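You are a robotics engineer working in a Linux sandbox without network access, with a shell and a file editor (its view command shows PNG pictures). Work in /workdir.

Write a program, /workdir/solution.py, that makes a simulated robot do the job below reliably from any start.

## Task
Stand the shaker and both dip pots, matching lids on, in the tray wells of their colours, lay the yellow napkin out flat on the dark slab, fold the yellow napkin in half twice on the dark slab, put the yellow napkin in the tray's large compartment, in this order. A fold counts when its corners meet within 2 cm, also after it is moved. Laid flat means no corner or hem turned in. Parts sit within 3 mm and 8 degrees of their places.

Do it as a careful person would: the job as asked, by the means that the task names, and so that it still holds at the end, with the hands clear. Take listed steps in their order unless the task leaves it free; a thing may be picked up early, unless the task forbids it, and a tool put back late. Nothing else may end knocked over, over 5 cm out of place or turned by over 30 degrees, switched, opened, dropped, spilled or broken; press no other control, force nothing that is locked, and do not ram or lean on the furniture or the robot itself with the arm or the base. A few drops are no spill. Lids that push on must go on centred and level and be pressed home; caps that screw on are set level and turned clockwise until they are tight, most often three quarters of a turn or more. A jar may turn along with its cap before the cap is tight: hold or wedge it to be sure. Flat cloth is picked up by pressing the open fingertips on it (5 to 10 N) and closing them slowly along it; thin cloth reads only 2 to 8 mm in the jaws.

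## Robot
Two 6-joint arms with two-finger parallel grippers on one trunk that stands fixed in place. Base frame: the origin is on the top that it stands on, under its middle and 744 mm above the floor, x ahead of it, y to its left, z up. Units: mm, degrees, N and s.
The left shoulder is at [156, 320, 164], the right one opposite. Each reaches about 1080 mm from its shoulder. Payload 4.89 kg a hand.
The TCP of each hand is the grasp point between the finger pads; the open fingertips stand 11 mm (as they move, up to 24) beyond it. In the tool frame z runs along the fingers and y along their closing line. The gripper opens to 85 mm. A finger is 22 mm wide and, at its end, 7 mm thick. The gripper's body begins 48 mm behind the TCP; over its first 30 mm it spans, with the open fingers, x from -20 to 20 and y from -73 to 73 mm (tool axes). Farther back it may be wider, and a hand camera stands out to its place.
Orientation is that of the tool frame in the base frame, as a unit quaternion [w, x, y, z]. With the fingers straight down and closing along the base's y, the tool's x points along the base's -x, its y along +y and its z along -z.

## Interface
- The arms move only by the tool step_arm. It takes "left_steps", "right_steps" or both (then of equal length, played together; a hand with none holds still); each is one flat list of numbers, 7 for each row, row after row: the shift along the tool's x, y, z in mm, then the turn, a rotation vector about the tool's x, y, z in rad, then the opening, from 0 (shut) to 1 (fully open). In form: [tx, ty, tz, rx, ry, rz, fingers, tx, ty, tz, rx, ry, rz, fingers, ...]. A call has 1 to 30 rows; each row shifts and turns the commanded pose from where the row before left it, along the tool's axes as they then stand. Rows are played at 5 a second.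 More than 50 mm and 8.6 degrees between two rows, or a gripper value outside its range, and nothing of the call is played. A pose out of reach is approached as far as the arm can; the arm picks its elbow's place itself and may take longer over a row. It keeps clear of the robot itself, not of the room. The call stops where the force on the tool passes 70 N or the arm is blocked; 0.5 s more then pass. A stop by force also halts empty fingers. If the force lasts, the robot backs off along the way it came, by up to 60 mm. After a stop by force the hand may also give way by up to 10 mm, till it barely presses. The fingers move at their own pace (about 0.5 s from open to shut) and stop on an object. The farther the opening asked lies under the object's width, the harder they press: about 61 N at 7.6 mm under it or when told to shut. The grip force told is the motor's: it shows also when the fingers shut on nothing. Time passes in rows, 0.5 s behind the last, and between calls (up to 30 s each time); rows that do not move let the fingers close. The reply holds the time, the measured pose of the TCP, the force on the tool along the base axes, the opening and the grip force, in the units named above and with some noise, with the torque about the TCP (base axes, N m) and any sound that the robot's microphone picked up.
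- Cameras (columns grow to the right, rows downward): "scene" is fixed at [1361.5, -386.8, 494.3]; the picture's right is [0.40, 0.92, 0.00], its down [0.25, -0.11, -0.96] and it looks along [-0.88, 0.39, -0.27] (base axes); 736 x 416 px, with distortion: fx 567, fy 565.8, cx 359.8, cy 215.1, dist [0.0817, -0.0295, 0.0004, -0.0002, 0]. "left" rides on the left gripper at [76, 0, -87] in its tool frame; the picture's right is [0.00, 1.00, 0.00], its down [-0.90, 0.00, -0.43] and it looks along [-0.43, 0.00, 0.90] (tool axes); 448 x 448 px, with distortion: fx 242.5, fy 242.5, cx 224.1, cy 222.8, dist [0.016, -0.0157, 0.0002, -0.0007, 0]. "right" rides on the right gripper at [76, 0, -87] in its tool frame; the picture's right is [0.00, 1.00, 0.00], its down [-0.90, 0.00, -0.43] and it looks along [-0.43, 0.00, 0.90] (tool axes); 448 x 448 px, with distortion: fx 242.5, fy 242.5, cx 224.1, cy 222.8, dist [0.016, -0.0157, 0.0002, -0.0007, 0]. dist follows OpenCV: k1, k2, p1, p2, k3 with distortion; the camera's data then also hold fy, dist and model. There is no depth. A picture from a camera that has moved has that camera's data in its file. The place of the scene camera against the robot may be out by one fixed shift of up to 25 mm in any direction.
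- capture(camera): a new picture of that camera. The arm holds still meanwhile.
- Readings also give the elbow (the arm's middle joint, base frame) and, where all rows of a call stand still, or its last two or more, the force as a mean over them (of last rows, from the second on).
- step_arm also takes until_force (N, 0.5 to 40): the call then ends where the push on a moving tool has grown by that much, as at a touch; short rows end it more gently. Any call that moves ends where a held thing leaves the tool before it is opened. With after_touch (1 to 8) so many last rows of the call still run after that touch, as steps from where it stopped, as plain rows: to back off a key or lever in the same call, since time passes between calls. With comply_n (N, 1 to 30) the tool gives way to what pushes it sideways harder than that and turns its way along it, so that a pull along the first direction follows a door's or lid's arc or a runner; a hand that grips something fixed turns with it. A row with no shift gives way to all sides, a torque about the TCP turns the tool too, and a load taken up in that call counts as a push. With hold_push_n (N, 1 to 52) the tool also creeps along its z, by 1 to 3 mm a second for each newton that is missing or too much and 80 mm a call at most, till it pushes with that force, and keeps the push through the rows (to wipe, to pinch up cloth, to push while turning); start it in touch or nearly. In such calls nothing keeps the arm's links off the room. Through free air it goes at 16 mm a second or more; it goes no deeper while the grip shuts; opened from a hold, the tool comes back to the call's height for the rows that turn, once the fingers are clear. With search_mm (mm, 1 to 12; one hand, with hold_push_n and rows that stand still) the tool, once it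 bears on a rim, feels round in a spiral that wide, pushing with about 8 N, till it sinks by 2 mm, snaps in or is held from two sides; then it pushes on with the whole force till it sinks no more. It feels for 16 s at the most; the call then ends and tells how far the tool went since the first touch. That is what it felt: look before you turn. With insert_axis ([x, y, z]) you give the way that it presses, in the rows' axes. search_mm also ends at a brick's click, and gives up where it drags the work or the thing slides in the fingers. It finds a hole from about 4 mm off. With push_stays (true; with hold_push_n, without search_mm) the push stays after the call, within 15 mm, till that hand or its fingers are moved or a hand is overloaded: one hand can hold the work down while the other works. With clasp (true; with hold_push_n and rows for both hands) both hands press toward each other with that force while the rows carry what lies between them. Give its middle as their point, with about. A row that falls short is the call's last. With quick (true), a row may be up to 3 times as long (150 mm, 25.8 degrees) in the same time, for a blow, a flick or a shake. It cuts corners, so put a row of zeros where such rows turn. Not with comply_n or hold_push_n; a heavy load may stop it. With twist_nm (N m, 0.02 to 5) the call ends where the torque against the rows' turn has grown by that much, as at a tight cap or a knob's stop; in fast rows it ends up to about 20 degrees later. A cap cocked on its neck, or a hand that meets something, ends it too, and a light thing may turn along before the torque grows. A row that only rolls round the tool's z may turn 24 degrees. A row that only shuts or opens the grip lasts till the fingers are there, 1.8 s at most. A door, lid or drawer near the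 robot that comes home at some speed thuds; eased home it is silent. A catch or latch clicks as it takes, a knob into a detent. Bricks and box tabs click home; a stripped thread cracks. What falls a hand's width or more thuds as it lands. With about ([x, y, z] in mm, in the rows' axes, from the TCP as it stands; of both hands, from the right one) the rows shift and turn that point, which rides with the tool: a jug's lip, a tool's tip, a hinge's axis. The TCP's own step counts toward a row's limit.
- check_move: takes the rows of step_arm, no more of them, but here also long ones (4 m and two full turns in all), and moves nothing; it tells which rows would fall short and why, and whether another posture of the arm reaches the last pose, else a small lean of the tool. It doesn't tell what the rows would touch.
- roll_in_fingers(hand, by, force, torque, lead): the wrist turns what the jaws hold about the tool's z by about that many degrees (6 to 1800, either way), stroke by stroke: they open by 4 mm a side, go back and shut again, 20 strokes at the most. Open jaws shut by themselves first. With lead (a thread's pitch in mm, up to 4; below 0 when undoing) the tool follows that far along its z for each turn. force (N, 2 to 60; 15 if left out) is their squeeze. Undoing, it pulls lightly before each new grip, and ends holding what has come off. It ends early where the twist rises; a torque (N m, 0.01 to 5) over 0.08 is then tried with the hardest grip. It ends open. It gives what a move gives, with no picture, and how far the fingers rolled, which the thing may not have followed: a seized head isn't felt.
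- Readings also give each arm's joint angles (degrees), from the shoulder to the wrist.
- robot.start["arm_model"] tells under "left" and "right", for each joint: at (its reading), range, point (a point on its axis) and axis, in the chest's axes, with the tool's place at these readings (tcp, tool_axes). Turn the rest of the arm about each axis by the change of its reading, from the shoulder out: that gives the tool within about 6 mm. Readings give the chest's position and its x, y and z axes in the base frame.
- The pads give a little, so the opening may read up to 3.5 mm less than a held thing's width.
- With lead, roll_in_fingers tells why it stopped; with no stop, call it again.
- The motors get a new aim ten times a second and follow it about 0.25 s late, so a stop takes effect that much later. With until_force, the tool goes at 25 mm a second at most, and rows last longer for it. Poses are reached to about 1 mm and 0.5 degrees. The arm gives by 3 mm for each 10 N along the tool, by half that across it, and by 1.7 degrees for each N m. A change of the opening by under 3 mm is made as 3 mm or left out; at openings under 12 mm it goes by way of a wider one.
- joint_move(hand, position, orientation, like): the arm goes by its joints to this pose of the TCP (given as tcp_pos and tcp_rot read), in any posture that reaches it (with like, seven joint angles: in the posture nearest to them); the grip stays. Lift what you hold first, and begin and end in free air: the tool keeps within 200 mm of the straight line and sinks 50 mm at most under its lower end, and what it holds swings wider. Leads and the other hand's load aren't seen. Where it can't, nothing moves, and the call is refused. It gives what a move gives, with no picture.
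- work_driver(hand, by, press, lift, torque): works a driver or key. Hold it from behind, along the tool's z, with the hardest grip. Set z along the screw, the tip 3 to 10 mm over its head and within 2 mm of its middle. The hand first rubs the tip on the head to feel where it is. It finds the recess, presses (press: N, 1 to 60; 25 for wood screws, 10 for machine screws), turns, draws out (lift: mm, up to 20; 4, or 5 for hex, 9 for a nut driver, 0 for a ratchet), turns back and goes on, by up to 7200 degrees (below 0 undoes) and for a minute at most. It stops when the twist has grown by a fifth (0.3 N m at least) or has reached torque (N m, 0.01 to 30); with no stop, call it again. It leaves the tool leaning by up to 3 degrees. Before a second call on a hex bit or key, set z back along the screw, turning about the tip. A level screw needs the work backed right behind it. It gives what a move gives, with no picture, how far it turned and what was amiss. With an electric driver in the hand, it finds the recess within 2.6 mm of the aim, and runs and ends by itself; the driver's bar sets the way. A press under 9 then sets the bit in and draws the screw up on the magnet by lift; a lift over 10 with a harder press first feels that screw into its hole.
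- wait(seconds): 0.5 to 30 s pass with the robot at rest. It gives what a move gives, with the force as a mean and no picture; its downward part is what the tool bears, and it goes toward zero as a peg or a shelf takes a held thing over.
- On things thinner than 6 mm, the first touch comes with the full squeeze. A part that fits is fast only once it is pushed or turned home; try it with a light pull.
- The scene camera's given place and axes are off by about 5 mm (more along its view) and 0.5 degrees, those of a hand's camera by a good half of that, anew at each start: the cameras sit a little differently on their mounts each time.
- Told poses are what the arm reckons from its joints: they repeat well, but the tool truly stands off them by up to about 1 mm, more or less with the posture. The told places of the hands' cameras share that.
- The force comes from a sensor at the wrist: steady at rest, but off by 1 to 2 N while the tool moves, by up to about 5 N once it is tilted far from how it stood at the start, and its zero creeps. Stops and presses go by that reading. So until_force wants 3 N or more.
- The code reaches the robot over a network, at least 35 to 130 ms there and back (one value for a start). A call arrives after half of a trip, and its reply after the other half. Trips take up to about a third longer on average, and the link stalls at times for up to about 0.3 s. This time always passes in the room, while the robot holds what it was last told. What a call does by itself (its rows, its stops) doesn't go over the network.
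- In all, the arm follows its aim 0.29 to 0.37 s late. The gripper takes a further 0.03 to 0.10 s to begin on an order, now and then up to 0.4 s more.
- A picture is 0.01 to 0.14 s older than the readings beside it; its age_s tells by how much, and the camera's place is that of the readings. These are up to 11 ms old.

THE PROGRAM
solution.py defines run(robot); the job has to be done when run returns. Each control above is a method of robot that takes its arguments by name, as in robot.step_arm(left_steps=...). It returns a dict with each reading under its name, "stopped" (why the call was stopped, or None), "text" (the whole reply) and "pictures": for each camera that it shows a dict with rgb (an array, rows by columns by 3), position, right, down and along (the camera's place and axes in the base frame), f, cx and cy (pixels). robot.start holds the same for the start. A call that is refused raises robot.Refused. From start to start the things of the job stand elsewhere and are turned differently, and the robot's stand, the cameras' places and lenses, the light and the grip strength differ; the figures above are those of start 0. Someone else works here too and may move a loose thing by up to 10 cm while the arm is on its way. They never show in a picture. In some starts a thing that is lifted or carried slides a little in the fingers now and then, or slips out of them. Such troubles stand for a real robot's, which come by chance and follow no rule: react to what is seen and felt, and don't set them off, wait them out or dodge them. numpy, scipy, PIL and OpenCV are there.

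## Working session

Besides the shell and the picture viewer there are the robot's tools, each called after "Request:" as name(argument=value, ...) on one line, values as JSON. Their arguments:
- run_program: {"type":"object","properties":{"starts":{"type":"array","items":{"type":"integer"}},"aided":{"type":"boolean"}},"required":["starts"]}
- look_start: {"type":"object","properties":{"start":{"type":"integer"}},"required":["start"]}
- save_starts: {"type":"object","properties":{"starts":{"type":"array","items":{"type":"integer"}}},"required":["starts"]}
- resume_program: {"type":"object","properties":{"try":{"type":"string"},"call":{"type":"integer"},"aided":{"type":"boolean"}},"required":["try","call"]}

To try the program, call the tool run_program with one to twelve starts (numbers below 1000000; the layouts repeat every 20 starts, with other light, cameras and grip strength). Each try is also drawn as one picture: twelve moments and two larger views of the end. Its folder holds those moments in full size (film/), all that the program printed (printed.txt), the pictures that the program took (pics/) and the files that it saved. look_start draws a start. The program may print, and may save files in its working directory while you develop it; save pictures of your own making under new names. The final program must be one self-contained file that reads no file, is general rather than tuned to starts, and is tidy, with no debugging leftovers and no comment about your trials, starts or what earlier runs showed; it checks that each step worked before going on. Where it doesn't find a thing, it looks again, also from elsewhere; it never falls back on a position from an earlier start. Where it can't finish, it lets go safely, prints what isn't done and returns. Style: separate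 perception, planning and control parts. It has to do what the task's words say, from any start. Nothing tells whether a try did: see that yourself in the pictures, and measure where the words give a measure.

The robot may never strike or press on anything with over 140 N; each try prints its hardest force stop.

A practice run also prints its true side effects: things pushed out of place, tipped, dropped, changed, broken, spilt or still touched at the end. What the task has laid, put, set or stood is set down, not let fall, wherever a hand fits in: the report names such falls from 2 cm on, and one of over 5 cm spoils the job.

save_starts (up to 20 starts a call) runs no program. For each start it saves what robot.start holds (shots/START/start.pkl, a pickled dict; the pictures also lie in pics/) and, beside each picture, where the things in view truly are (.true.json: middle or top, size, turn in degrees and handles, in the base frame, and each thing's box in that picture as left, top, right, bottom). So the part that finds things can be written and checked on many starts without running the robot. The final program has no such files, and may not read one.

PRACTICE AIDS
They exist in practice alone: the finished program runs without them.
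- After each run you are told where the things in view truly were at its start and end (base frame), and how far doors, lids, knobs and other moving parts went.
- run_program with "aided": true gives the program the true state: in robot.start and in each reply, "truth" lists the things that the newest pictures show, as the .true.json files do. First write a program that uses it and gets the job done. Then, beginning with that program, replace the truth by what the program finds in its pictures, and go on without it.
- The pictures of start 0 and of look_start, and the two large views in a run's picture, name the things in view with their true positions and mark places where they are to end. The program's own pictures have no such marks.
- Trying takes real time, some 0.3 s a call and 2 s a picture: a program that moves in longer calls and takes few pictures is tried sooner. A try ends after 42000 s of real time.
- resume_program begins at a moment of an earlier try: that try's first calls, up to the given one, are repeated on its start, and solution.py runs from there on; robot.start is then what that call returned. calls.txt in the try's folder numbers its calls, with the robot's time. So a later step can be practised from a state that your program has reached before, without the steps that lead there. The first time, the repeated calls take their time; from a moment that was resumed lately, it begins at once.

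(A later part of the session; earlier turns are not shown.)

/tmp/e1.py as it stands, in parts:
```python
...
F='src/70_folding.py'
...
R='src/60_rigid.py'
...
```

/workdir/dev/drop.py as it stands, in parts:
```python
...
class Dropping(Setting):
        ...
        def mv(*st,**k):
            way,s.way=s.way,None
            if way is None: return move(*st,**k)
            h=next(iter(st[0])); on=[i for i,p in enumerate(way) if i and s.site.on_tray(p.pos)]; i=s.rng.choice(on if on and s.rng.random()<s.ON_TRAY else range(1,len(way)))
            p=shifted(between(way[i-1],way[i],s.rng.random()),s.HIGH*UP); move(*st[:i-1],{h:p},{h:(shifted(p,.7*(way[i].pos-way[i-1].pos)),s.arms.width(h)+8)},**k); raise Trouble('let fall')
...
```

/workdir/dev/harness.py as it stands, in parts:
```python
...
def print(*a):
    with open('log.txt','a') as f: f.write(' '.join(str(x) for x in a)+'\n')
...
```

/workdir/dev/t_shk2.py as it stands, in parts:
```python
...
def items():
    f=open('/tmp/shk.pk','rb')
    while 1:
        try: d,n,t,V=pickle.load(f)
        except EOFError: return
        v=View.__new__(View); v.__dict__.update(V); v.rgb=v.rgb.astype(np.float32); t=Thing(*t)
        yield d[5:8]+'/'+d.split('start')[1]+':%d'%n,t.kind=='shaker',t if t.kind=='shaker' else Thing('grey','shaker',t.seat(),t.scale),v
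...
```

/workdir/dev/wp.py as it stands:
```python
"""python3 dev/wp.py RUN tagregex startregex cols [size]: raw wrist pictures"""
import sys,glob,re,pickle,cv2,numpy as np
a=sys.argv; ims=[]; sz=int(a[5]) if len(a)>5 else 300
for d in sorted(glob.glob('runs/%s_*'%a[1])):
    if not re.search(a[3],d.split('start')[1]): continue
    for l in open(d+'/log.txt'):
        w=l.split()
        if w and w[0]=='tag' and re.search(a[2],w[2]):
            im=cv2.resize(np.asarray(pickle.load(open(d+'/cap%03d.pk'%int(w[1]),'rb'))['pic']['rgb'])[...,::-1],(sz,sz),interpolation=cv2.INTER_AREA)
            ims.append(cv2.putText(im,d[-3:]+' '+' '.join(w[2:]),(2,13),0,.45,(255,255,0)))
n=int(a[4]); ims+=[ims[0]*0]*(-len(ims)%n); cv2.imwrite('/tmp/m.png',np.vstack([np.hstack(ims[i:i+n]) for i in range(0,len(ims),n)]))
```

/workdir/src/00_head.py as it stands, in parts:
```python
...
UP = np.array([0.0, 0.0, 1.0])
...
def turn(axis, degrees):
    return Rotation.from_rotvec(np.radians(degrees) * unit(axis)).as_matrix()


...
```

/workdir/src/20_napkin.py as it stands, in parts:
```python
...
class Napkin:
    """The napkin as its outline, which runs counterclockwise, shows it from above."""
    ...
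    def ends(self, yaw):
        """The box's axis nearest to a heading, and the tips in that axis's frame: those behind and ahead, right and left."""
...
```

```bash
cd /workdir; cat > dev/an23.py <<'E'
"""corner offsets through fold 1, fold 2 and stow, in the frame of fold 2 (x: fold direction, y: toward loose side)"""
import sys,glob,json,numpy as np
def hd(a): return np.array([np.cos(np.radians(a)),np.sin(np.radians(a))])
mx=lambda C:max(np.linalg.norm(a-b) for a in C for b in C)
rows=[]
for run in sys.argv[1:]:
  for d in sorted(glob.glob('/workdir/runs/%s_*'%run)):
    try: R=[json.loads(l) for l in open(d+'/rec.jsonl')]
    except: continue
    for i,r in enumerate(R):
        if r['tag']!='f2' or not r.get('held'): continue
        f1=[x for x in R[:i] if x['tag']=='f1' and x.get('held')]
        if not f1: continue
        f1=f1[-1]; A0,A1=np.array(f1['C0']),np.array(f1['C1']); m1=np.linalg.norm(A1-A0,axis=1)>150
        C0,C1=np.array(r['C0']),np.array(r['C1']); m2=np.linalg.norm(C1-C0,axis=1)>150
        try: order=[int(np.flatnonzero((m1==a)&(m2==b))[0]) for a,b in((0,0),(1,0),(1,1),(0,1))]
        except: continue
        x=-hd(r['slab'][1]); y=np.array([-x[1],x[0]]); y*=np.sign(y@(C1[:,:2].mean(0)-np.mean(r['outline'],0))); F=np.c_[x,y]
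        P=(C1[order,:2]-C1[order[0],:2])@F; P0=C0[order,:2]@F
        nx=[(q['tag'],round(mx(np.array(q['C1'])))) for q in R[i+1:i+3] if q['tag'] in('b','in')]
        print(d[14:17],d.split('start')[1].rjust(4),len(r['holds']),'%3d %-9s'%(r['grasp']['lean'],r['leans']),''.join(str(abs(h[2])//15) for h in r['holds'].values()).ljust(2),'pre',*['%3d'%v for v in(*(P0[1]-P0[0]),*(P0[3]-P0[2]))],'| base',*['%3d'%v for v in (C1-C0)[order[0],:2]@F],'|',*['%3d,%3d,%2d '%(*p,z) for p,z in zip(P[1:],C1[order[1:],2]-C1[order[0],2])],'max %2d'%mx(C1),*['%s%d'%q for q in nx])
        rows.append([len(r['holds']),*P[1:].ravel(),mx(C1)])
A=np.array(rows)
for k in(1,2):
    B=A[(A[:,0]==k)&(A[:,-1]<40)]
    if len(B): print(k,len(B),B.mean(0).round(1),B.std(0).round(1))
E
python3 dev/an23.py 035 036 037 040 041
```

```text
035 1716 2 -40 [0, 10]   12 pre  -9  -3   2   7 | base   0   0 |  -7, -3,-1   -1,  0, 3   -8,  5,10  max 14 b14 in27
035 1727 2 -55 [0, 40]   11 pre  -2   1   2   0 | base   0   0 |  -2,  1, 0   -8,  2, 2   -7,  2, 4  max  9 b9 in6
035 1824 2 -55 [0, 40]   02 pre  -6   3   0   3 | base   3   0 |  -6,  3, 0    7, -4, 1    4, -2, 8  max 16 b16 in17
035 1846 2 -55 [0, 40]   12 pre   0   3  -1   2 | base   4   0 |   0,  5, 4   -1, -4, 3   -1,  0, 4  max 10 b10 in12
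035 1870 2 -55 [0, 25]   20 pre  -8  -4  -2   1 | base   1   0 |  -5, -3, 4   -5,  0, 7  -11,  4, 7  max 14 b19 in23
035 1893 2 -55 [0, 25]   02 pre  -1   8  -3  -6 | base   1   0 |  -1,  8, 1    5,  0, 1    5, -3, 5  max 14 b10 b11
035 1917 2 -55 [0, 40]   11 pre  -7   1   2  12 | base   3   0 |  -5,  1, 1    5,-10, 4   -3, -1,13  max 16 b18 in16
037 1920 2 -55 [-20, -10] 11 pre  -1  -4 -10  -2 | base  -1   1 |  -1, -5, 1  -10, -4, 3   -8, -6, 4  max 11 b15 in11
037 1948 2 -55 [0, 40]   11 pre  -6   5   3   0 | base   1   0 |  -6,  5, 0    0,  0, 1   -6,  3, 9  max 11 b13 in11
037 1974 2 -55 [0, 10]   12 pre   0   1   1   4 | base   3   0 |   0,  3, 2   -1,  0, 3   -4,  5, 4  max  8 b10 in13
037 1996 2 -55 [0, 10]   02 pre  -8   5   0   2 | base  -3   1 |  -6,  4, 2    7, -3, 2    4,  0, 3  max 15 b13 in9
037 2003 2 -30 [0, 40]   02 pre  -2   2  -2   0 | base  -4 -10 |  -2,  2, 0    6, 18,-1    1, 19, 3  max 20 b23
037 2039 2 -55 [0, 25]   20 pre  -2   0   1   5 | base  -1   1 |   1,  0, 1    3, -5, 5   -5,  0, 7  max 11 b18 in13
037 2047 2 -55 [0, 40]   11 pre  -1  -6   0   0 | base   0   0 |   0, -6, 1   -7, -2, 2   -3,  0, 4  max  8 b14 in15
037 2062 2 -55 [0, 10]   11 pre  -8   5 -20  12 | base   1   0 |  -8,  5, 1    0, -5, 3    3,  2, 4  max 14 b14 in16
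037 2085 2 -55 [0, 10]   11 pre   0  -2   0  11 | base   2  -1 |   0, -1, 3   -4, -8, 4   -6,  2, 4  max 10 b13 in36
037 2112 2 -55 [0, 40]   11 pre   0   2   1   2 | base   1   0 |   0,  5, 1   -2,  2, 2   -4,  7, 2  max  8 b13 in7
037 2135 2 -40 [0, 40]   20 pre  -3 -10  -4   0 | base   8   0 |   1,-12, 3    0, -3, 6   -4,  0, 7  max 14 b16 in22
037 2158 2 -30 [0, 25]   02 pre  -1   5   0   1 | base  -9  -8 |  -1,  7, 1   13, 11, 0    6, 13, 4  max 17 b18 in20
040 2640 1 -55 [0, 10]   0  pre  -6   0  -2   0 | base   2  -3 |  -6,  0, 1   -4,-19, 1  -13,  0,24  max 31 b34 in13
040 2642 2 -55 [0, 25]   11 pre  -2   4  -1  -8 | base   0   1 |  -1,  4, 0    5,  1, 2    4, -4, 8  max 13 b20 in13
040 2645 2 -55 [-10, 0]  11 pre  -1  -4  -2  -5 | base   3   1 |   4, -6, 0    4, -3, 0   -2, -5, 4  max  8 b11 in10
040 2648 2 -55 [0, 40]   11 pre  -6   7   0  -2 | base   2   0 |  -6,  7, 1    4,  3, 1    0,  3, 6  max 11 b12 in15
040 2652 2 -55 [0, 10]   21 pre   0  -4  -2   7 | base   2   0 |   0, -4, 1   -6, -2, 2   -4,  3, 2  max  9 b11 in9
040 2656 1 -55 [0, 25]   0  pre  -3   3  -7  -2 | base  31   3 |   6, -3, 6    1, -6, 6    2, -5, 7  max  9 b12 in11
040 2661 2 -55 [0, 25]   11 pre  -6   7  -1   0 | base   0   1 |  -4,  5, 1   -3,  5, 2    0,  6, 3  max  7 b11 in29
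040 2663 2 -55 [0, 40]   11 pre  -3  11   4   0 | base   3   0 |  -3, 11, 1    4,  9, 1   -1, 11, 5  max 12 b11 b11
040 2667 2 -55 [0, 40]   11 pre   4 -13  -7  -4 | base   9   1 |   7,-13, 0   -2,  0, 4    0, -3, 4  max 17 b20 in17
040 2670 2 -55 [0, 10]   20 pre   1  -4   2  -3 | base   2   0 |   1, -4, 1    1, -4, 2   -1, -4,10  max 10 b16 in13
040 2674 2 -55 [0, 25]   11 pre  -3   5   0   5 | base   5   0 |   6,  0, 8  -13,  6, 7  -16, 11, 7  max 26 b30 in27
040 2679 2 -55 [0, 25]   20 pre  -3  -7   3   0 | base   0   1 |  -3, -7, 1   -5, -3, 2   -1, -2, 9  max  9 b21 in7
041 2706 2 -55 [0, 25]   11 pre  -7   6  -3   5 | base   0   4 |  -4,  3, 4   -4,  0, 4   -6,  6, 5  max 10 b14 in10
041 2710 2 -55 [0, 10]   20 pre  -4  -1  -1  -1 | base   1   0 |  -4, -2, 1    0, -5, 2    0, -3,10  max 10 b13 in13
041 2713 2 -55 [0, 25]   20 pre  -2   0  -2  -4 | base   0   2 |  -2, -1, 1    4,  0, 4    0, -2, 4  max  7 b14 in9
041 2715 2 -55 [-10, 0]  11 pre  -3  11   5   8 | base   2   0 |  -1, 10, 4    6,  5, 2    0, 14, 6  max 15 b21 in13
041 2718 2 -55 [-10, 0]  11 pre  -5  12   4   4 | base   3   1 |  -4, 14, 6    0, 11, 5  -13, 16, 9  max 23 b24 in13
041 2724 2 -55 [0, 40]   11 pre  -2   3   0   0 | base   4   0 |  -1,  3, 0    2,  0, 2   -1,  1, 9  max  9 b16 in10
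041 2729 2 -55 [0, 40]   11 pre   0   5   2   4 | base   2   0 |   0,  6, 1    1,  3, 2    0,  8, 2  max  8 b14 in9
041 2731 2 -55 [0, 25]   02 pre  -6   1   2   0 | base  -3   0 |  -7,  2, 0   13, -3,-1    6,  0, 4  max 22 b24 in23
041 2734 2 -55 [0, 25]   11 pre   0   1  -3   2 | base   2   0 |   0,  1, 1    1, -5, 1    3,  0, 1  max  6 b8 in7
041 2737 2 -55 [0, 40]   11 pre  -1   1   0   7 | base   0   0 |   0,  3, 3   -1, -3, 3   -2,  3, 4  max  7 b10 in11
1 2 [  1.   -0.1  -1.4  -1.6 -13.1  -5.8  -3.1  20.3] [ 0.   6.3  2.2  3.   6.2  8.1  2.8 10.9]
2 39 [ 2.  -2.1  1.3  0.5 -0.1 -2.3  2.8 12.7] [0.  3.7 6.  5.9 5.8 5.4 6.3 4.7]
```

```bash
cd /workdir; cat dev/naps2.py; cat src/20_napkin.py; python3 dev/naps2.py 041 0.5 '^(f2|in)' 0:2
```

```text
"""python3 dev/naps2.py RUN scale tagregex a:b [startregex]"""
import itertools
from naps import *
a=sys.argv+[None]; sc=float(a[2]); ims=[]; lo,hi=map(int,a[4].split(':'))
for d in sorted(glob.glob('runs/%s_*'%a[1])):
    if a[5] and not re.search(a[5],d.split('start')[1]): continue
    ims+=[label(shot(s,c,v,sc),d.split('start')[1][-3:]+' '+c['tag']+' %d'%(100*c['truth']['yellow napkin']['lies_open'])) for s,c,v in itertools.islice(tagged(d,a[3]),lo,hi)]
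mont(ims,int(1700//ims[0].shape[1]))


# ======================================================================================
# Perception: the napkin
# ======================================================================================

# A straight stretch of the outline, with the cloth on its left; `square` tells at which ends it makes a right angle.
Edge = namedtuple("Edge", "start end square")


def fit_line(points):
    """A place on the line through points, and its direction from the first of them toward the last."""
    direction, place = cv2.fitLine(points.astype(np.float32), cv2.DIST_L1, 0, 0.01, 0.01).reshape(2, 2).astype(float)
    return place, direction * np.copysign(1, direction @ (points[-1] - points[0]))


def find_napkin(views, grid, on_wood):
    """The napkin on a grid of 1 mm, if the views show all of it. `on_wood` marks where the ground is yellowish too."""
    colours = np.array([cv2.GaussianBlur(view.colours(grid), (5, 5), 1.0) for view in views])
    seen = np.isfinite(colours).all(-1)
    colours = np.take_along_axis(np.nan_to_num(colours), seen.argmax(0)[None, ..., None], axis=0)[0]
    red, green, blue = np.moveaxis(tone(colours), -1, 0)
    gold = (green - blue) * (red - green > -0.04) * (red - green < 0.8 * (green - blue))
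    full = np.sort(gold, axis=None)[-9000]
    cloth = np.uint8(gold > full * np.where(on_wood, 0.76, 0.5))
    cloth = cv2.morphologyEx(cv2.morphologyEx(cloth, cv2.MORPH_OPEN, disc(3)), cv2.MORPH_CLOSE, disc(5))
    outlines = cv2.findContours(cloth, cv2.RETR_EXTERNAL, cv2.CHAIN_APPROX_NONE)[0]
    if full < 0.55 or not outlines:
        return None
    cells = tuple(max(outlines, key=cv2.contourArea)[:, 0, ::-1].T)
    napkin = Napkin(grid[cells][:, :2])
    return napkin if napkin.area > 8000 and ndimage.binary_erosion(seen.any(0), iterations=3)[cells].all() else None


class Napkin:
    """The napkin as its outline, which runs counterclockwise, shows it from above."""

    def __init__(self, outline):
        self.outline = outline
        self.contour = outline.astype(np.float32)
        moments = cv2.moments(self.contour[:, None])
        self.area = moments["m00"]
        self.centre = np.array([moments["m10"], moments["m01"]]) / self.area

    def depth(self, place):
        """How far a place lies inside the outline."""
        return cv2.pointPolygonTest(self.contour, (float(place[0]), float(place[1])), True)

    def chord(self, place, direction):
        """How far the cloth reaches back (below 0) and ahead from a place along a direction."""
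        offsets = self.outline - place
        sides = offsets @ left_of(direction) > 0
        crossings = offsets[sides != np.roll(sides, 1)] @ direction
        if self.depth(place) < 1:
            return np.zeros(2)
        return np.array([crossings[crossings < 0].max(), crossings[crossings > 0].min()])

    def edges(self, band):
        """The straight stretches of the outline, cut to where a band of this depth along them is all cloth."""
        bends = cv2.approxPolyDP(self.contour, 8, True)[:, 0]
        marks = sorted(np.linalg.norm(self.outline - bend, axis=1).argmin() for bend in bends)
        for begin, end in zip(marks, marks[1:] + [marks[0] + len(self.outline)]):
            points = self.outline.take(range(begin + 8, end - 8), axis=0, mode="wrap")
            if len(points) > 50:
                place, along = fit_line(points)
                rim, shallow, middle, deep = (self.chord(place + depth * left_of(along), along) for depth in (6, 25, band, 85))
                back, ahead = max(rim[0], shallow[0], middle[0]), min(rim[1], shallow[1], middle[1])
                square = (abs(deep - shallow) < 14) & (abs(middle - shallow) < 12) & (abs(rim - shallow) < 25)
                yield Edge(place + back * along, place + ahead * along, square)

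    def hems(self, yaw, side):
        """The boxes of the whole cloth behind each hem that lies open from corner to corner and faces about a heading."""
        for start, end, _ in self.edges(25):
            facing = bearing(end - start) - 90
            if self.area > 0.55 * side ** 2 and 0.8 * side < span(start, end) < 1.08 * side and abs(wrap(facing - yaw)) < 50:
                yield (start + end) / 2 - side / 2 * heading(facing), facing, side, span(start, end)

    def corners(self):
        """The corners of the four-sided figure that the outline follows best."""
        corners = cv2.boxPoints(cv2.minAreaRect(self.contour)).astype(float)
        for reach in (40, 14, 7):
            lines = []
            for start, end in zip(corners, np.roll(corners, -1, axis=0)):
                along, offsets = unit(end - start), self.outline - (start + end) / 2
                near = (abs(offsets @ along) < 0.4 * span(start, end)) & (abs(offsets @ left_of(along)) < reach)
                place, along = fit_line(self.outline[near]) if near.sum() > 30 else (start, along)
                lines.append([*left_of(along), -left_of(along) @ place])
            crossings = np.cross(np.roll(lines, 1, axis=0), lines)
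            corners = crossings[:, :2] / crossings[:, 2:]
        return corners

    def box(self, yaw):
        """The smallest rectangle round the outline: its middle, its axis nearest to a heading, its length that way, its width."""
        centre, sides, angle = cv2.minAreaRect(self.contour)
        axis = yaw + wrap(angle - yaw, 90)
        return (np.array(centre), axis, *(sides if abs(wrap(axis - angle, 180)) < 45 else sides[::-1]))

    def ends(self, yaw):
        """The box's axis nearest to a heading, and the tips in that axis's frame: those behind and ahead, right and left."""
        axis, tips = self.box(yaw)[1], []
        for signs in itertools.product((-1, 1), repeat=2):
            points = self.outline @ turn(UP, axis)[:2, :2] * signs
            near = np.linalg.norm(points - points[points.sum(1).argmax()], axis=1) < 12
            tips.append(signs * points[near].max(0))
        return axis, np.reshape(tips, (2, 2, 2))

    def is_flat(self, slack=1.0):
        """Whether it shows as a full square, with no corner or hem turned in. `slack` widens the limits."""
        corners = self.corners()
        chords = np.array([[np.ptp(self.chord((start + end) / 2, unit(end - start)))
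                            for start, end in np.linspace(*corners[sides, :], 11)[1::2]]
                           for sides in ([[0, 3], [1, 2]], [[0, 1], [3, 2]])])
        flaws = (np.ptp(chords, axis=1).max() / 15, np.ptp(chords.mean(1)) / 10, -min(map(self.depth, corners)) / 11.5,
                 abs(span(*corners[::2]) - span(*corners[1::2])) / 25,
                 (1.007 - self.area / cv2.contourArea(corners.astype(np.float32))) / 0.01)
        return max(flaws) < slack

    def tips(self, way, inset):
        """Places so far behind the outline's tips, with the headings of these, from the tip that lies some way on."""
        for off in (0, 90, -90, 180):
            offsets = self.outline - self.centre
            tip = self.outline[(offsets @ heading(way + off) + np.linalg.norm(offsets, axis=1)).argmax()]
            near = self.outline[np.linalg.norm(self.outline - tip, axis=1) < 1.3 * inset]
            outward = unit(tip - near.mean(0))
            if self.depth(tip - inset * outward) > 10:
                yield tip - inset * outward, bearing(outward)
```

View /tmp/m.png

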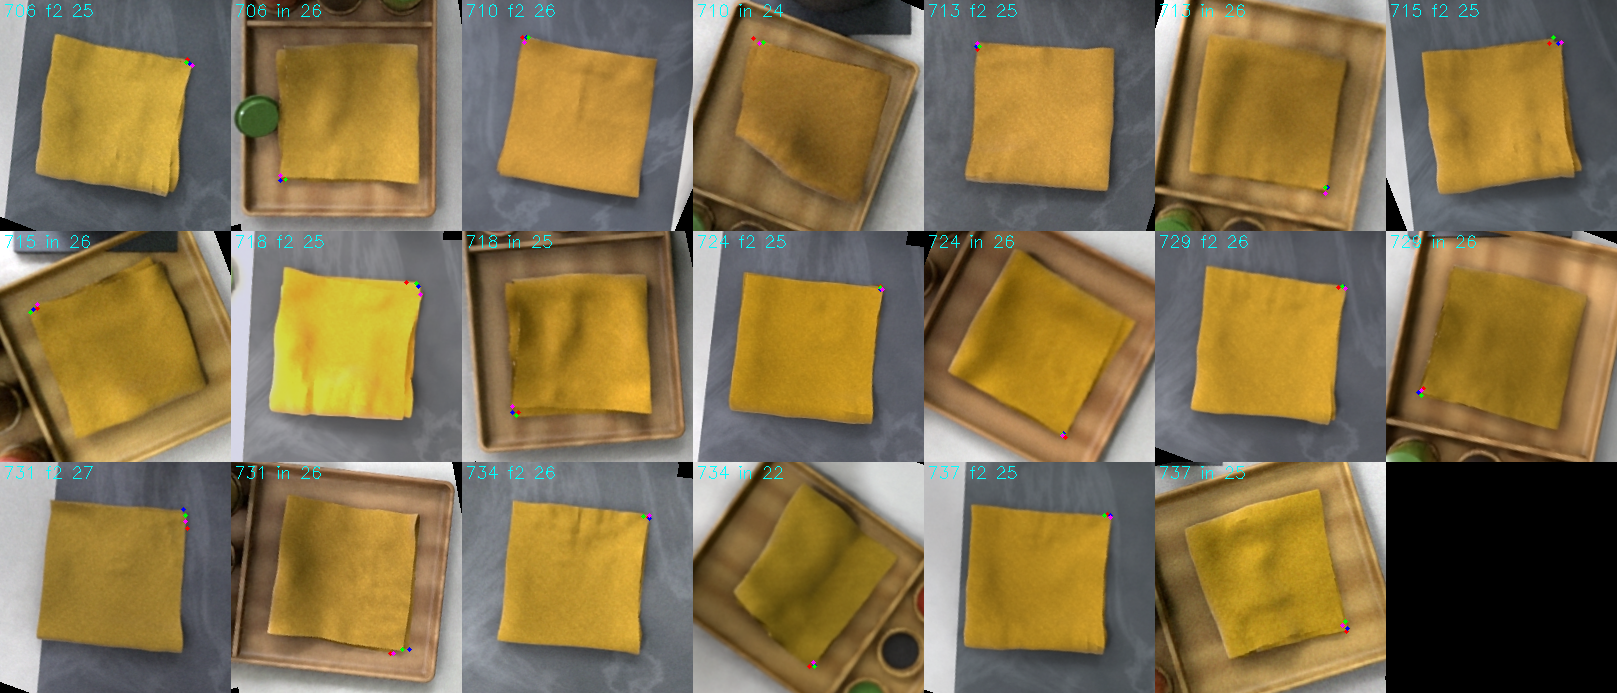

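```bash
cd /workdir; cat > dev/an24.py <<'E'
"""fold 2: the moved corners against the loose-side fingertip after the scoop (r), at the laying (d), at the end; tip against the base corners"""
import sys,glob,json,numpy as np
def hd(a): return np.array([np.cos(np.radians(a)),np.sin(np.radians(a))])
mx=lambda C:max(np.linalg.norm(a-b) for a in C for b in C)
f=lambda v:','.join('%3d'%round(x) for x in v)
for run in sys.argv[1:]:
  for d in sorted(glob.glob('/workdir/runs/%s_*'%run)):
    try: R=[json.loads(l) for l in open(d+'/rec.jsonl')]
    except: continue
    for i,r in enumerate(R):
        if r['tag']!='f2' or not r.get('held') or len(r['holds'])<2: continue
        f1=[x for x in R[:i] if x['tag']=='f1' and x.get('held')][-1]; m1=np.linalg.norm(np.subtract(f1['C0'],f1['C1']),axis=1)>150
        C0,C1=np.array(r['C0']),np.array(r['C1']); m2=np.linalg.norm(C1-C0,axis=1)>150
        order=[int(np.flatnonzero((m1==a)&(m2==b))[0]) for a,b in((0,0),(1,0),(1,1),(0,1))]
        x=-hd(r['slab'][1]); y=np.array([-x[1],x[0]]); y*=np.sign(y@(C1[:,:2].mean(0)-np.mean(r['outline'],0))); F=np.eye(3); F[:2,:2]=np.c_[x,y]
        C0,Cr,Cd,C1=(np.array(r[k])[order]@F for k in('C0','Cr','Cd','C1')); k=np.argmax((np.array(r['Pr'])@F)[:,1]); Pr,Pd=r['Pr'][k]@F,r['Pd'][k]@F
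        g,e=np.array(r['grasp']['middle'])@F,np.array(r['lay']['end'])@F
        print(d.split('start')[1],'%3d'%r['leans'][1],'hinge%3d'%((g[0]+e[0])-2*C0[:,0].mean()),'len',f(C0[[1,0],0]-C0[[2,3],0]),'0',f((C0[2]-g)[::2]),f((C0[3]-g)[::2]),'|r',f(Cr[2]-Pr),f(Cr[3]-Pr),'|d',f(Cd[2]-Pd),f(Cd[3]-Pd),'|1',f(C1[2]-Pd),f(C1[3]-Pd),'|b',f((C1[0]-Pd)[:2]),f((C1[1]-Pd)[:2]),'%2d'%mx(C1))
E
python3 dev/an24.py 037 040 041; python3 dev/wp.py 041 'w.f2' '2718|2731|2734' 5 330
```

```text
1920 -10 hinge -8 len 311,323 0 -12, 11 -23, -7 |r  -5, 21,  4 -10, 17,  7 |d   0, 22,  5  -3, 18, 12 |1  18, 23,-11  19, 21,-10 |b  28, 27  27, 22 11
1948  40 hinge -2 len 321,325 0 -26,  5 -23, -8 |r -19, 19, 14 -15, 21, 10 |d  14, 19, 17  12, 21, 16 |1  29, 19,-14  22, 22, -6 |b  29, 18  22, 24 11
1974  10 hinge -4 len 317,316 0 -22,  0 -20, -6 |r -14, 20, 11 -13, 24,  9 |d   3, 20, 16   3, 25, 15 |1  29, 21,-12  27, 26,-11 |b  31, 21  31, 24  8
1996  10 hinge -2 len 318,326 0 -22, -6 -23, -7 |r -18,  7, 14 -18, 10, 13 |d   5,  7, 22   5, 11, 23 |1  32,  9, -9  30, 13, -8 |b  25, 13  18, 17 15
2003  40 hinge -5 len 320,325 0 -21,  6 -23, -7 |r  -9, 21, 15  -7, 23, 11 |d  11, 21, 12   9, 23, 11 |1  26, 29,-18  21, 31,-14 |b  20, 11  17, 13 20
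2039  25 hinge -3 len 314,315 0 -22, -2 -21, -6 |r -17, 15, 11 -14, 20,  9 |d   8, 15, 17   6, 21, 15 |1  29, 18,-11  19, 23, -9 |b  25, 24  27, 24 10
2047  40 hinge-12 len 314,315 0 -14, -1 -14,-15 |r  -8, 23,  6 -14, 24,  9 |d   6, 22,  7  11, 23, 14 |1  18, 23,-14  22, 25,-12 |b  25, 26  25, 19  8
2062  10 hinge -5 len 297,325 0  -5,  1 -25, -9 |r -12, 14,  8 -16, 20, 12 |d   3, 13, 12   3, 20, 21 |1  28, 14,-11  30, 22,-10 |b  27, 20  19, 25 14
2085  10 hinge -6 len 319,318 0 -22, -6 -21,-12 |r -15, 15, 11 -17, 25, 11 |d   3, 15, 17   2, 24, 21 |1  29, 16, -9  27, 26, -9 |b  34, 24  35, 23 10
2112  40 hinge -8 len 320,319 0 -20, -4 -19,-10 |r -14, 22, 10 -14, 24,  9 |d  10, 22, 12  11, 24, 14 |1  21, 23,-14  20, 29,-14 |b  24, 21  23, 26  8
2135  40 hinge -8 len 308,315 0 -18,  2 -22, -5 |r -13, 21, 17 -14, 22, 16 |d  15, 20, 16  16, 22, 18 |1  34, 22, -9  29, 26, -8 |b  34, 25  35, 13 14
2158  25 hinge -6 len 319,322 0 -19, -1 -20, -9 |r -10, 20, 16  -6, 19,  8 |d   9, 20, 16   5, 19, 10 |1  29, 20,-17  22, 22,-13 |b  15,  8  14, 15 17
2642  25 hinge  0 len 317,321 0 -21,-10 -23,-14 |r -15, 21, 11 -16, 11, 12 |d   8, 22, 16   9, 11, 20 |1  27, 23,-12  25, 16, -6 |b  21, 21  20, 26 13
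2645   0 hinge -5 len 312,316 0 -21,  9 -23, -5 |r -17, 23, 12 -17, 16, 11 |d   1, 23, 19   0, 17, 20 |1  37, 26,-10  30, 24, -6 |b  32, 30  36, 23  8
2648  40 hinge  1 len 319,326 0 -23,  9 -23, -6 |r -16, 19, 11 -14, 17,  9 |d  12, 19, 13  12, 16, 14 |1  25, 20,-15  21, 20,-10 |b  21, 16  14, 24 11
2652  10 hinge -8 len 317,320 0 -18,  0 -21, -6 |r -12, 19,  9 -15, 25, 10 |d   3, 19, 13   3, 25, 18 |1  26, 21,-12  27, 27,-12 |b  32, 24  33, 20  9
2661  25 hinge -3 len 314,323 0 -15,  0 -17, -8 |r  -8, 22,  6 -10, 22,  7 |d   6, 23,  8   7, 23, 12 |1  14, 23,-12  17, 24,-10 |b  17, 18  13, 23  7
2663  40 hinge -2 len 326,325 0 -24,  3 -19, -9 |r -17, 19, 13 -14, 21, 10 |d  14, 20, 15  12, 21, 14 |1  28, 22,-12  22, 23, -8 |b  23, 12  20, 23 12
2667  40 hinge -8 len 318,320 0 -16, -2 -23, -8 |r -11, 25,  8 -17, 21, 11 |d  10, 26,  9  15, 21, 17 |1  24, 28,-10  28, 24,-10 |b  27, 27  35, 14 17
2670  10 hinge -7 len 326,322 0 -22,  1 -20,-13 |r -16, 19, 10 -17, 17, 10 |d   5, 18, 17   4, 16, 20 |1  30, 19,-13  27, 20, -5 |b  28, 24  30, 19 10
2674  25 hinge -2 len 313,316 0 -21,  3 -20, -3 |r -12, 20, 10 -11, 25,  8 |d   6, 20, 12   5, 25, 12 |1  16, 25, -6  13, 31, -6 |b  30, 19  37, 18 26
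2679  25 hinge-10 len 313,312 0 -17, -4 -13,-18 |r  -7, 21,  6 -13, 22,  9 |d   4, 22,  8   7, 22, 16 |1  19, 25,-14  23, 26, -8 |b  24, 29  21, 21  9
2706  25 hinge -5 len 310,320 0 -19,  2 -22, -5 |r -12, 20,  8 -13, 25,  8 |d   7, 20, 12   8, 24, 15 |1  22, 23,-10  20, 30, -9 |b  26, 23  22, 27 10
2710  10 hinge -7 len 315,322 0 -17,  4 -18,-15 |r -10, 16,  8 -16, 15, 10 |d   2, 15, 12   4, 15, 20 |1  27, 16,-16  26, 18, -8 |b  26, 22  21, 19 10
2713  25 hinge -3 len 315,321 0 -19, -2 -21, -6 |r -15, 20, 10 -15, 17, 10 |d   7, 19, 15   8, 16, 18 |1  26, 25,-11  22, 22,-11 |b  22, 25  19, 24  7
2715   0 hinge -4 len 317,315 0 -22, -1 -17, -4 |r -17, 15, 12 -12, 24,  8 |d   0, 15, 20   0, 24, 14 |1  34, 15,-10  28, 23, -6 |b  28,  9  27, 20 15
2718   0 hinge-10 len 316,317 0 -15,  1 -11,  1 |r -11, 18,  9  -5, 24,  4 |d   0, 18, 14   1, 24,  7 |1  27, 22,-10  14, 28, -6 |b  27, 11  23, 25 23
2724  40 hinge -2 len 319,322 0 -22, -2 -22, -4 |r -16, 21, 11 -16, 21, 10 |d  12, 21, 14  12, 21, 15 |1  27, 21,-11  23, 22, -4 |b  25, 20  23, 24  9
2729  40 hinge -2 len 321,319 0 -22, -2 -19, -8 |r -14, 21, 11 -14, 25,  9 |d  12, 22, 13  10, 27, 13 |1  24, 22,-11  22, 27,-11 |b  23, 19  23, 25  8
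2731  25 hinge  0 len 320,324 0 -26,  0 -23,-12 |r -21, 16, 15 -16, 17, 12 |d  11, 16, 20  10, 18, 20 |1  34, 21,-18  28, 24,-12 |b  21, 25  13, 27 22
2734  25 hinge -4 len 317,322 0 -15, -3 -19,-10 |r -11, 19,  8 -14, 22,  9 |d   5, 19, 11   8, 22, 16 |1  22, 20,-14  24, 25,-14 |b  21, 25  20, 26  6
2737  40 hinge -6 len 319,322 0 -17, -1 -18, -7 |r -11, 18,  8 -10, 24,  7 |d   8, 18,  9   9, 25, 11 |1  18, 18,-13  17, 25,-12 |b  19, 22  19, 25  7
```

```bash
cd /workdir; cat > dev/an25.py <<'E'
"""error budget of both folds"""
import sys,glob,json
exec(''.join(open(f).read() for f in sorted(glob.glob('/workdir/src/*.py'))))
def reg(name,y,**X):
    A=np.c_[np.ones(len(y)),*X.values()] if X else np.ones((len(y),1)); w=np.linalg.lstsq(A,y,rcond=None)[0]; e=y-A@w
    print('  %-14s sd %.1f -> %.1f max %.1f '%(name,np.std(y),np.sqrt((e**2).sum()/(len(y)-len(w))),abs(e).max()),'c %.1f'%w[0],*['%s %.2f'%(k,v) for k,v in zip(X,w[1:])])
D={'f1':[],'f2':[]}
for run in sys.argv[1:]:
  for d in sorted(glob.glob('/workdir/runs/%s_*'%run)):
    try: R=[json.loads(l) for l in open(d+'/rec.jsonl')]
    except: continue
    for i,r in enumerate(R):
        if r['tag'] not in D or not r.get('held') or len(r['holds'])<2 or r['grasp']['lean']==-30 or 'Pd' not in r: continue
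        C0,C1=np.array(r['C0']),np.array(r['C1']); mv=np.linalg.norm(C1-C0,axis=1)>150
        if mv.sum()!=2: continue
        O=np.array(R[i-1]['outline']); yaw,(far,near)=Napkin(O).ends(r['slab'][1]); F=turn(UP,yaw); z=r['slab'][0][2]*UP
        C0,C1,Cd,Pd,g,e=((np.array(v)-z)@F for v in(C0,C1,r['Cd'],r['Pd'],r['grasp']['middle'],r['lay']['end']))
        for k in(0,1):
            on=abs(C0[:,1]-far[k,1])<60
            if not on.any(): continue
            b,m=on&~mv,on&mv; P=Pd[abs(Pd[:,1]-far[k,1]).argmin()]; out=2*k-1
            D[r['tag']].append(dict(err=C1[b,0].mean()-C1[m,0].mean(),ey=out*(C1[m,1].mean()-C1[b,1].mean()),far=far[k,0]-C0[b,0].mean(),farz=C0[b,2].max(),near=near[k,0]-C0[m,0].mean(),nearz=C0[m,2].mean(),nearzz=C0[m,2].max(),
              flap=C0[m,0].mean()-g[0],flap3=np.hypot(C0[m,0]-g[0],C0[m,2]-2).mean(),vflap=near[k,0]-g[0],gap=P[0]-C0[b,0].mean(),vgap=P[0]-far[k,0],lean=r['leans'][1],side=r['side']-320,vlen=near[k,0]-far[k,0]-320,out=P[0]-C1[m,0].mean(),shift=(C0-C1)[b,0].mean(),dsp=np.ptp(C0[b,0]),
              dy=out*(C0[m,1].mean()-C0[b,1].mean()+e[1]-g[1]),vdy=out*(near[k,1]-far[k,1]+e[1]-g[1]),dn=near[k,0]-near[:,0].mean(),df=far[k,0]-far[:,0].mean(),name=d[-4:]))
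for t,L in D.items():
    L=[l for l in L if abs(l['err'])<28]; V={k:np.array([l[k] for l in L]) for k in L[0]}; globals().update(V); print(t,len(L))
    reg('far',far,z=farz,dsp=dsp); reg('near',near,z=nearz,zz=nearzz); reg('out',out,flap=flap3,lean=lean); reg('shift',shift,flap=flap3,gap=gap)
    reg('err true',err,flap=flap3,gap=gap,lean=lean); reg('err true2d',err,flap=flap,gap=gap,lean=lean); reg('err true2d+s',err,flap=flap,gap=gap,lean=lean,side=side); reg('err seen',err,flap=vflap,gap=vgap,lean=lean,side=side); reg('err seen+z',err,flap=vflap,gap=vgap,lean=lean,side=side,fz=farz,nz=nearzz)
    reg('ey true',ey,dy=dy); reg('ey seen',ey,dy=vdy)
E
python3 dev/an25.py 035 037 040 041
```

```text
f1 86
  far            sd 2.0 -> 2.1 max 5.2  c 1.3 z -0.08 dsp 0.00
  near           sd 2.8 -> 2.5 max 6.2  c -0.8 z 0.13 zz 0.13
  out            sd 4.9 -> 4.0 max 13.2  c 5.0 flap 0.90 lean -0.11
  shift          sd 2.9 -> 2.7 max 15.6  c 0.2 flap -0.08 gap 0.19
  err true       sd 6.3 -> 3.5 max 13.3  c -1.2 flap 0.97 gap -0.90 lean -0.10
  err true2d     sd 6.3 -> 4.0 max 16.4  c 10.9 flap 0.58 gap -1.00 lean -0.11
  err true2d+s   sd 6.3 -> 4.0 max 16.4  c 10.9 flap 0.58 gap -1.00 lean -0.11 side 0.01
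  err seen       sd 6.3 -> 4.9 max 15.9  c 15.5 flap 0.44 gap -1.10 lean -0.11 side 0.06
  err seen+z     sd 6.3 -> 4.3 max 10.4  c 0.5 flap 0.98 gap -1.03 lean -0.09 side -0.14 fz -0.17 nz -0.77
  ey true        sd 4.6 -> 3.4 max 13.4  c -1.7 dy 0.80
  ey seen        sd 4.6 -> 4.3 max 22.0  c -2.1 dy 0.83
f2 37
  far            sd 1.4 -> 1.2 max 2.9  c 1.3 z -0.02 dsp -0.28
  near           sd 2.8 -> 2.7 max 6.4  c -1.6 z -0.41 zz 0.41
  out            sd 4.8 -> 3.8 max 9.8  c 6.6 flap 0.95 lean -0.14
  shift          sd 3.1 -> 3.2 max 8.3  c 2.6 flap -0.06 gap 0.07
  err true       sd 5.9 -> 4.3 max 15.0  c 1.6 flap 1.08 gap -0.98 lean -0.18
  err true2d     sd 5.9 -> 4.5 max 16.6  c 4.8 flap 0.93 gap -0.93 lean -0.16
  err true2d+s   sd 5.9 -> 4.2 max 13.4  c -0.6 flap 0.95 gap -0.82 lean -0.14 side 0.91
  err seen       sd 5.9 -> 5.0 max 12.7  c 4.1 flap 0.90 gap -0.98 lean -0.15 side 0.82
  err seen+z     sd 5.9 -> 4.7 max 10.4  c 5.2 flap 0.96 gap -0.93 lean -0.20 side 0.61 fz -0.28 nz -0.46
  ey true        sd 3.8 -> 1.9 max 7.2  c -1.3 dy 1.09
  ey seen        sd 3.8 -> 3.7 max 9.8  c 0.1 dy 0.91
```

```bash
cd /workdir; cat >> dev/an25.py <<'E'
    y=err+vgap-vflap; print('   side',side.mean().round(1),side.std().round(1),'vlen',vlen.mean().round(1),vlen.std().round(1),'err',err.mean().round(1))
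    reg('y',y,lean=lean); reg('y',y,lean=lean,short=side-vlen); reg('y',y,lean=lean,short=side-vlen,dl=dn-df); reg('y',y,lean=lean,side=side,vlen=vlen); reg('y',y,lean=lean,side=side,vlen=vlen,vflap=vflap,dn=dn,df=df); reg('err',err,dn=dn,df=df)
E
python3 dev/an25.py 034 035 037 040 041 | grep -v "far \|near \|true\|shift\|out "
```

```text
f1 105
  err seen       sd 6.5 -> 5.1 max 16.1  c 14.5 flap 0.46 gap -1.09 lean -0.10 side 0.07
  err seen+z     sd 6.5 -> 4.7 max 12.5  c 5.5 flap 0.78 gap -1.05 lean -0.11 side -0.06 fz 0.01 nz -0.52
  ey seen        sd 5.0 -> 4.3 max 22.2  c -1.5 dy 1.00
   side 2.7 1.7 vlen -1.2 5.1 err -0.1
  y              sd 5.8 -> 5.6 max 17.4  c 3.4 lean -0.12
  y              sd 5.8 -> 4.8 max 15.1  c 1.1 lean -0.11 short 0.54
  y              sd 5.8 -> 4.8 max 15.4  c 1.4 lean -0.11 short 0.47 dl -0.14
  y              sd 5.8 -> 4.8 max 15.0  c 0.4 lean -0.11 side 0.81 vlen -0.52
  y              sd 5.8 -> 4.9 max 15.7  c 1.9 lean -0.11 side 0.70 vlen -0.38 vflap -0.06 dn -0.25 df 0.13
  err            sd 6.5 -> 5.6 max 23.1  c -0.0 dn 0.31 df 1.77
f2 44
  err seen       sd 6.4 -> 4.8 max 12.6  c 7.6 flap 0.91 gap -1.12 lean -0.18 side 0.73
  err seen+z     sd 6.4 -> 4.6 max 11.1  c 2.9 flap 1.07 gap -0.99 lean -0.21 side 0.64 fz -0.07 nz -0.42
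  ey seen        sd 3.8 -> 3.7 max 9.9  c -0.1 dy 0.77
   side 2.6 1.8 vlen -1.6 3.9 err -1.1
  y              sd 5.4 -> 4.9 max 15.1  c 5.0 lean -0.17
  y              sd 5.4 -> 4.6 max 16.4  c 1.2 lean -0.12 short 0.56
  y              sd 5.4 -> 4.6 max 15.2  c 0.5 lean -0.12 short 0.72 dl 0.24
  y              sd 5.4 -> 4.4 max 13.4  c -1.1 lean -0.12 side 1.42 vlen -0.60
  y              sd 5.4 -> 4.4 max 13.2  c 5.2 lean -0.12 side 1.23 vlen -0.36 vflap -0.23 dn 0.25 df 0.60
  err            sd 6.4 -> 5.1 max 15.7  c 0.8 dn 0.96 df 1.24
```

```bash
cd /workdir; for s in 040_start2674 041_start2718 041_start2734; do grep -A9 "wdf2" runs/$s/log.txt | cut -c1-170 | head -7; done; python3 - <<'E'
import json
for s in('040_start2674','041_start2718','041_start2734'):
    for l in open('runs/%s/rec.jsonl'%s):
        r=json.loads(l)
        if r['tag']=='f2': print(s,r['holds'],r['pinches'],r['slab'][0][2],r['Cd'],r['Pd'],r['C1'])
E
python3 dev/wp.py '04[01]' 'w.f2' '2674|2718|2731|2734' 6 280
```

```text
tag 378 wdf2
  #1088 t2550.6 step L [280.0, 12.6, 38.1] F[-2.9, 0.8, 0.4] w29.9 g0 R [266.4, -103.8, 40.3] F[-0.9, 0.0, -1.5] w30.4 g0  
  #1089 t2552.1 step L [244.7, 17.2, 45.6] F[-3.0, 1.1, 0.4] w29.9 g0 R [231.0, -99.1, 48.1] F[-0.6, 0.9, -1.1] w30.4 g0  
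  #1090 t2556.0 step L [277.7, 12.8, 48.8] F[-3.2, 0.8, 1.1] w13.2 g0 R [263.9, -103.4, 50.8] F[-0.6, 0.7, -0.8] w13.6 g0  
  #1091 t2557.7 step L [268.8, 14.8, 168.3] F[-2.6, 1.5, 0.5] w30.4 g0 R [256.3, -101.9, 170.7] F[-1.4, -0.1, -0.2] w29.9 g0  
  #1092 t2559.2 step L [268.9, 14.7, 168.1] F[-2.3, 1.1, 0.6] w84.7 g0 R [256.4, -101.8, 170.5] F[-1.2, 0.0, -0.2] w84.7 g0  
  #1093 t2561.7 step L [390.2, 192.5, 365.0] F[-1.8, 0.7, 0.8] w84.7 g0  
tag 166 wdf2
  #567 t1345.1 step L [267.0, -16.6, 25.3] F[0.7, 0.5, -1.5] w29.7 g0 R [266.4, -136.5, 24.1] F[0.6, 0.3, 1.6] w29.9 g0  
  #568 t1346.5 step L [230.7, -16.1, 33.1] F[0.1, 0.7, -1.4] w29.7 g0 R [230.0, -136.1, 31.6] F[0.1, 0.2, 0.5] w29.9 g0  
  #569 t1350.2 step L [254.6, -15.8, 42.2] F[0.1, 0.4, -1.4] w14.1 g0 R [254.0, -136.2, 41.2] F[0.0, 0.3, 0.9] w14.1 g0  
  #570 t1351.9 step L [247.5, -15.9, 162.2] F[0.0, 0.8, -0.8] w30.4 g0 R [245.6, -137.0, 160.9] F[0.7, 0.4, 0.6] w30.4 g0  
  #571 t1353.4 step L [247.5, -15.9, 161.9] F[0.4, 0.5, -0.7] w85.1 g0 R [245.7, -136.9, 160.8] F[0.6, 0.3, 0.8] w84.7 g0  
  #572 t1356.1 step L [394.2, 192.1, 366.2] F[0.0, 0.0, -1.4] w85.1 g0  
tag 174 wdf2
  #559 t1226.2 step L [270.7, 44.6, 39.1] F[-0.1, 0.9, 0.3] w29.9 g0 R [260.7, -76.1, 37.5] F[1.1, -1.9, -1.5] w29.9 g0  
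  #560 t1227.7 step L [235.3, 47.8, 47.2] F[0.3, 0.8, -0.2] w29.9 g0 R [224.9, -73.2, 45.3] F[1.2, -1.7, -0.6] w29.9 g0  
  #561 t1231.5 step L [268.2, 44.0, 49.8] F[0.3, 0.9, 0.0] w13.3 g0 R [258.4, -75.8, 48.7] F[0.4, -1.5, -1.3] w13.5 g0  
  #562 t1233.1 step L [260.6, 44.9, 169.0] F[-0.3, 1.4, -0.4] w30.4 g0 R [249.4, -75.1, 168.2] F[0.7, -1.1, -1.1] w30.4 g0  
  #563 t1234.6 step L [260.7, 45.0, 169.1] F[-0.2, 1.5, -0.4] w85.3 g0 R [249.5, -75.1, 167.9] F[0.6, -1.3, -1.0] w85.3 g0  
  #564 t1237.1 step L [391.3, 190.4, 367.4] F[-0.2, 0.8, -0.3] w85.3 g0  
040_start2674 {'right': [1, -90, -15], 'left': [-1, 90, -15]} [[['r', 0, 2.4, 13.4], ['l', 0, 2.0, 38.2]]] -0.7 [[265.0, 26.0, 0.0], [263.0, 27.0, 9.0], [286.0, 26.0, 26.0], [287.0, 31.0, 26.0]] [[277.0, -99.0, 13.5], [290.0, 5.1, 13.5]] [[262.0, 27.0, 0.0], [255.0, 27.0, 8.0], [276.0, 32.0, 7.0], [280.0, 37.0, 7.0]]
041_start2718 {'right': [1, -90, -15], 'left': [-1, 90, -15]} [[['r', 0, 2.0, 36.1], ['l', 0, 1.5, 92.7]]] -8.8 [[242.0, -13.0, -9.0], [247.0, 2.0, -6.0], [268.0, -5.0, 20.0], [268.0, 1.0, 13.0]] [[266.9, -130.1, 3.2], [267.5, -23.3, 6.4]] [[241.0, -11.0, -9.0], [246.0, 3.0, -3.0], [242.0, 0.0, -4.0], [255.0, 5.0, 0.0]]
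041_start2734 {'right': [1, -90, -15], 'left': [-1, 90, -15]} [[['r', 0, 2.1, 25.2], ['l', 0, 2.1, 58.8]]] -1.3 [[261.0, 63.0, 0.0], [262.0, 65.0, 5.0], [277.0, 57.0, 26.0], [275.0, 60.0, 31.0]] [[270.7, -71.0, 11.5], [280.5, 37.4, 14.7]] [[262.0, 64.0, 0.0], [263.0, 65.0, 1.0], [260.0, 59.0, 1.0], [259.0, 65.0, 1.0]]
```

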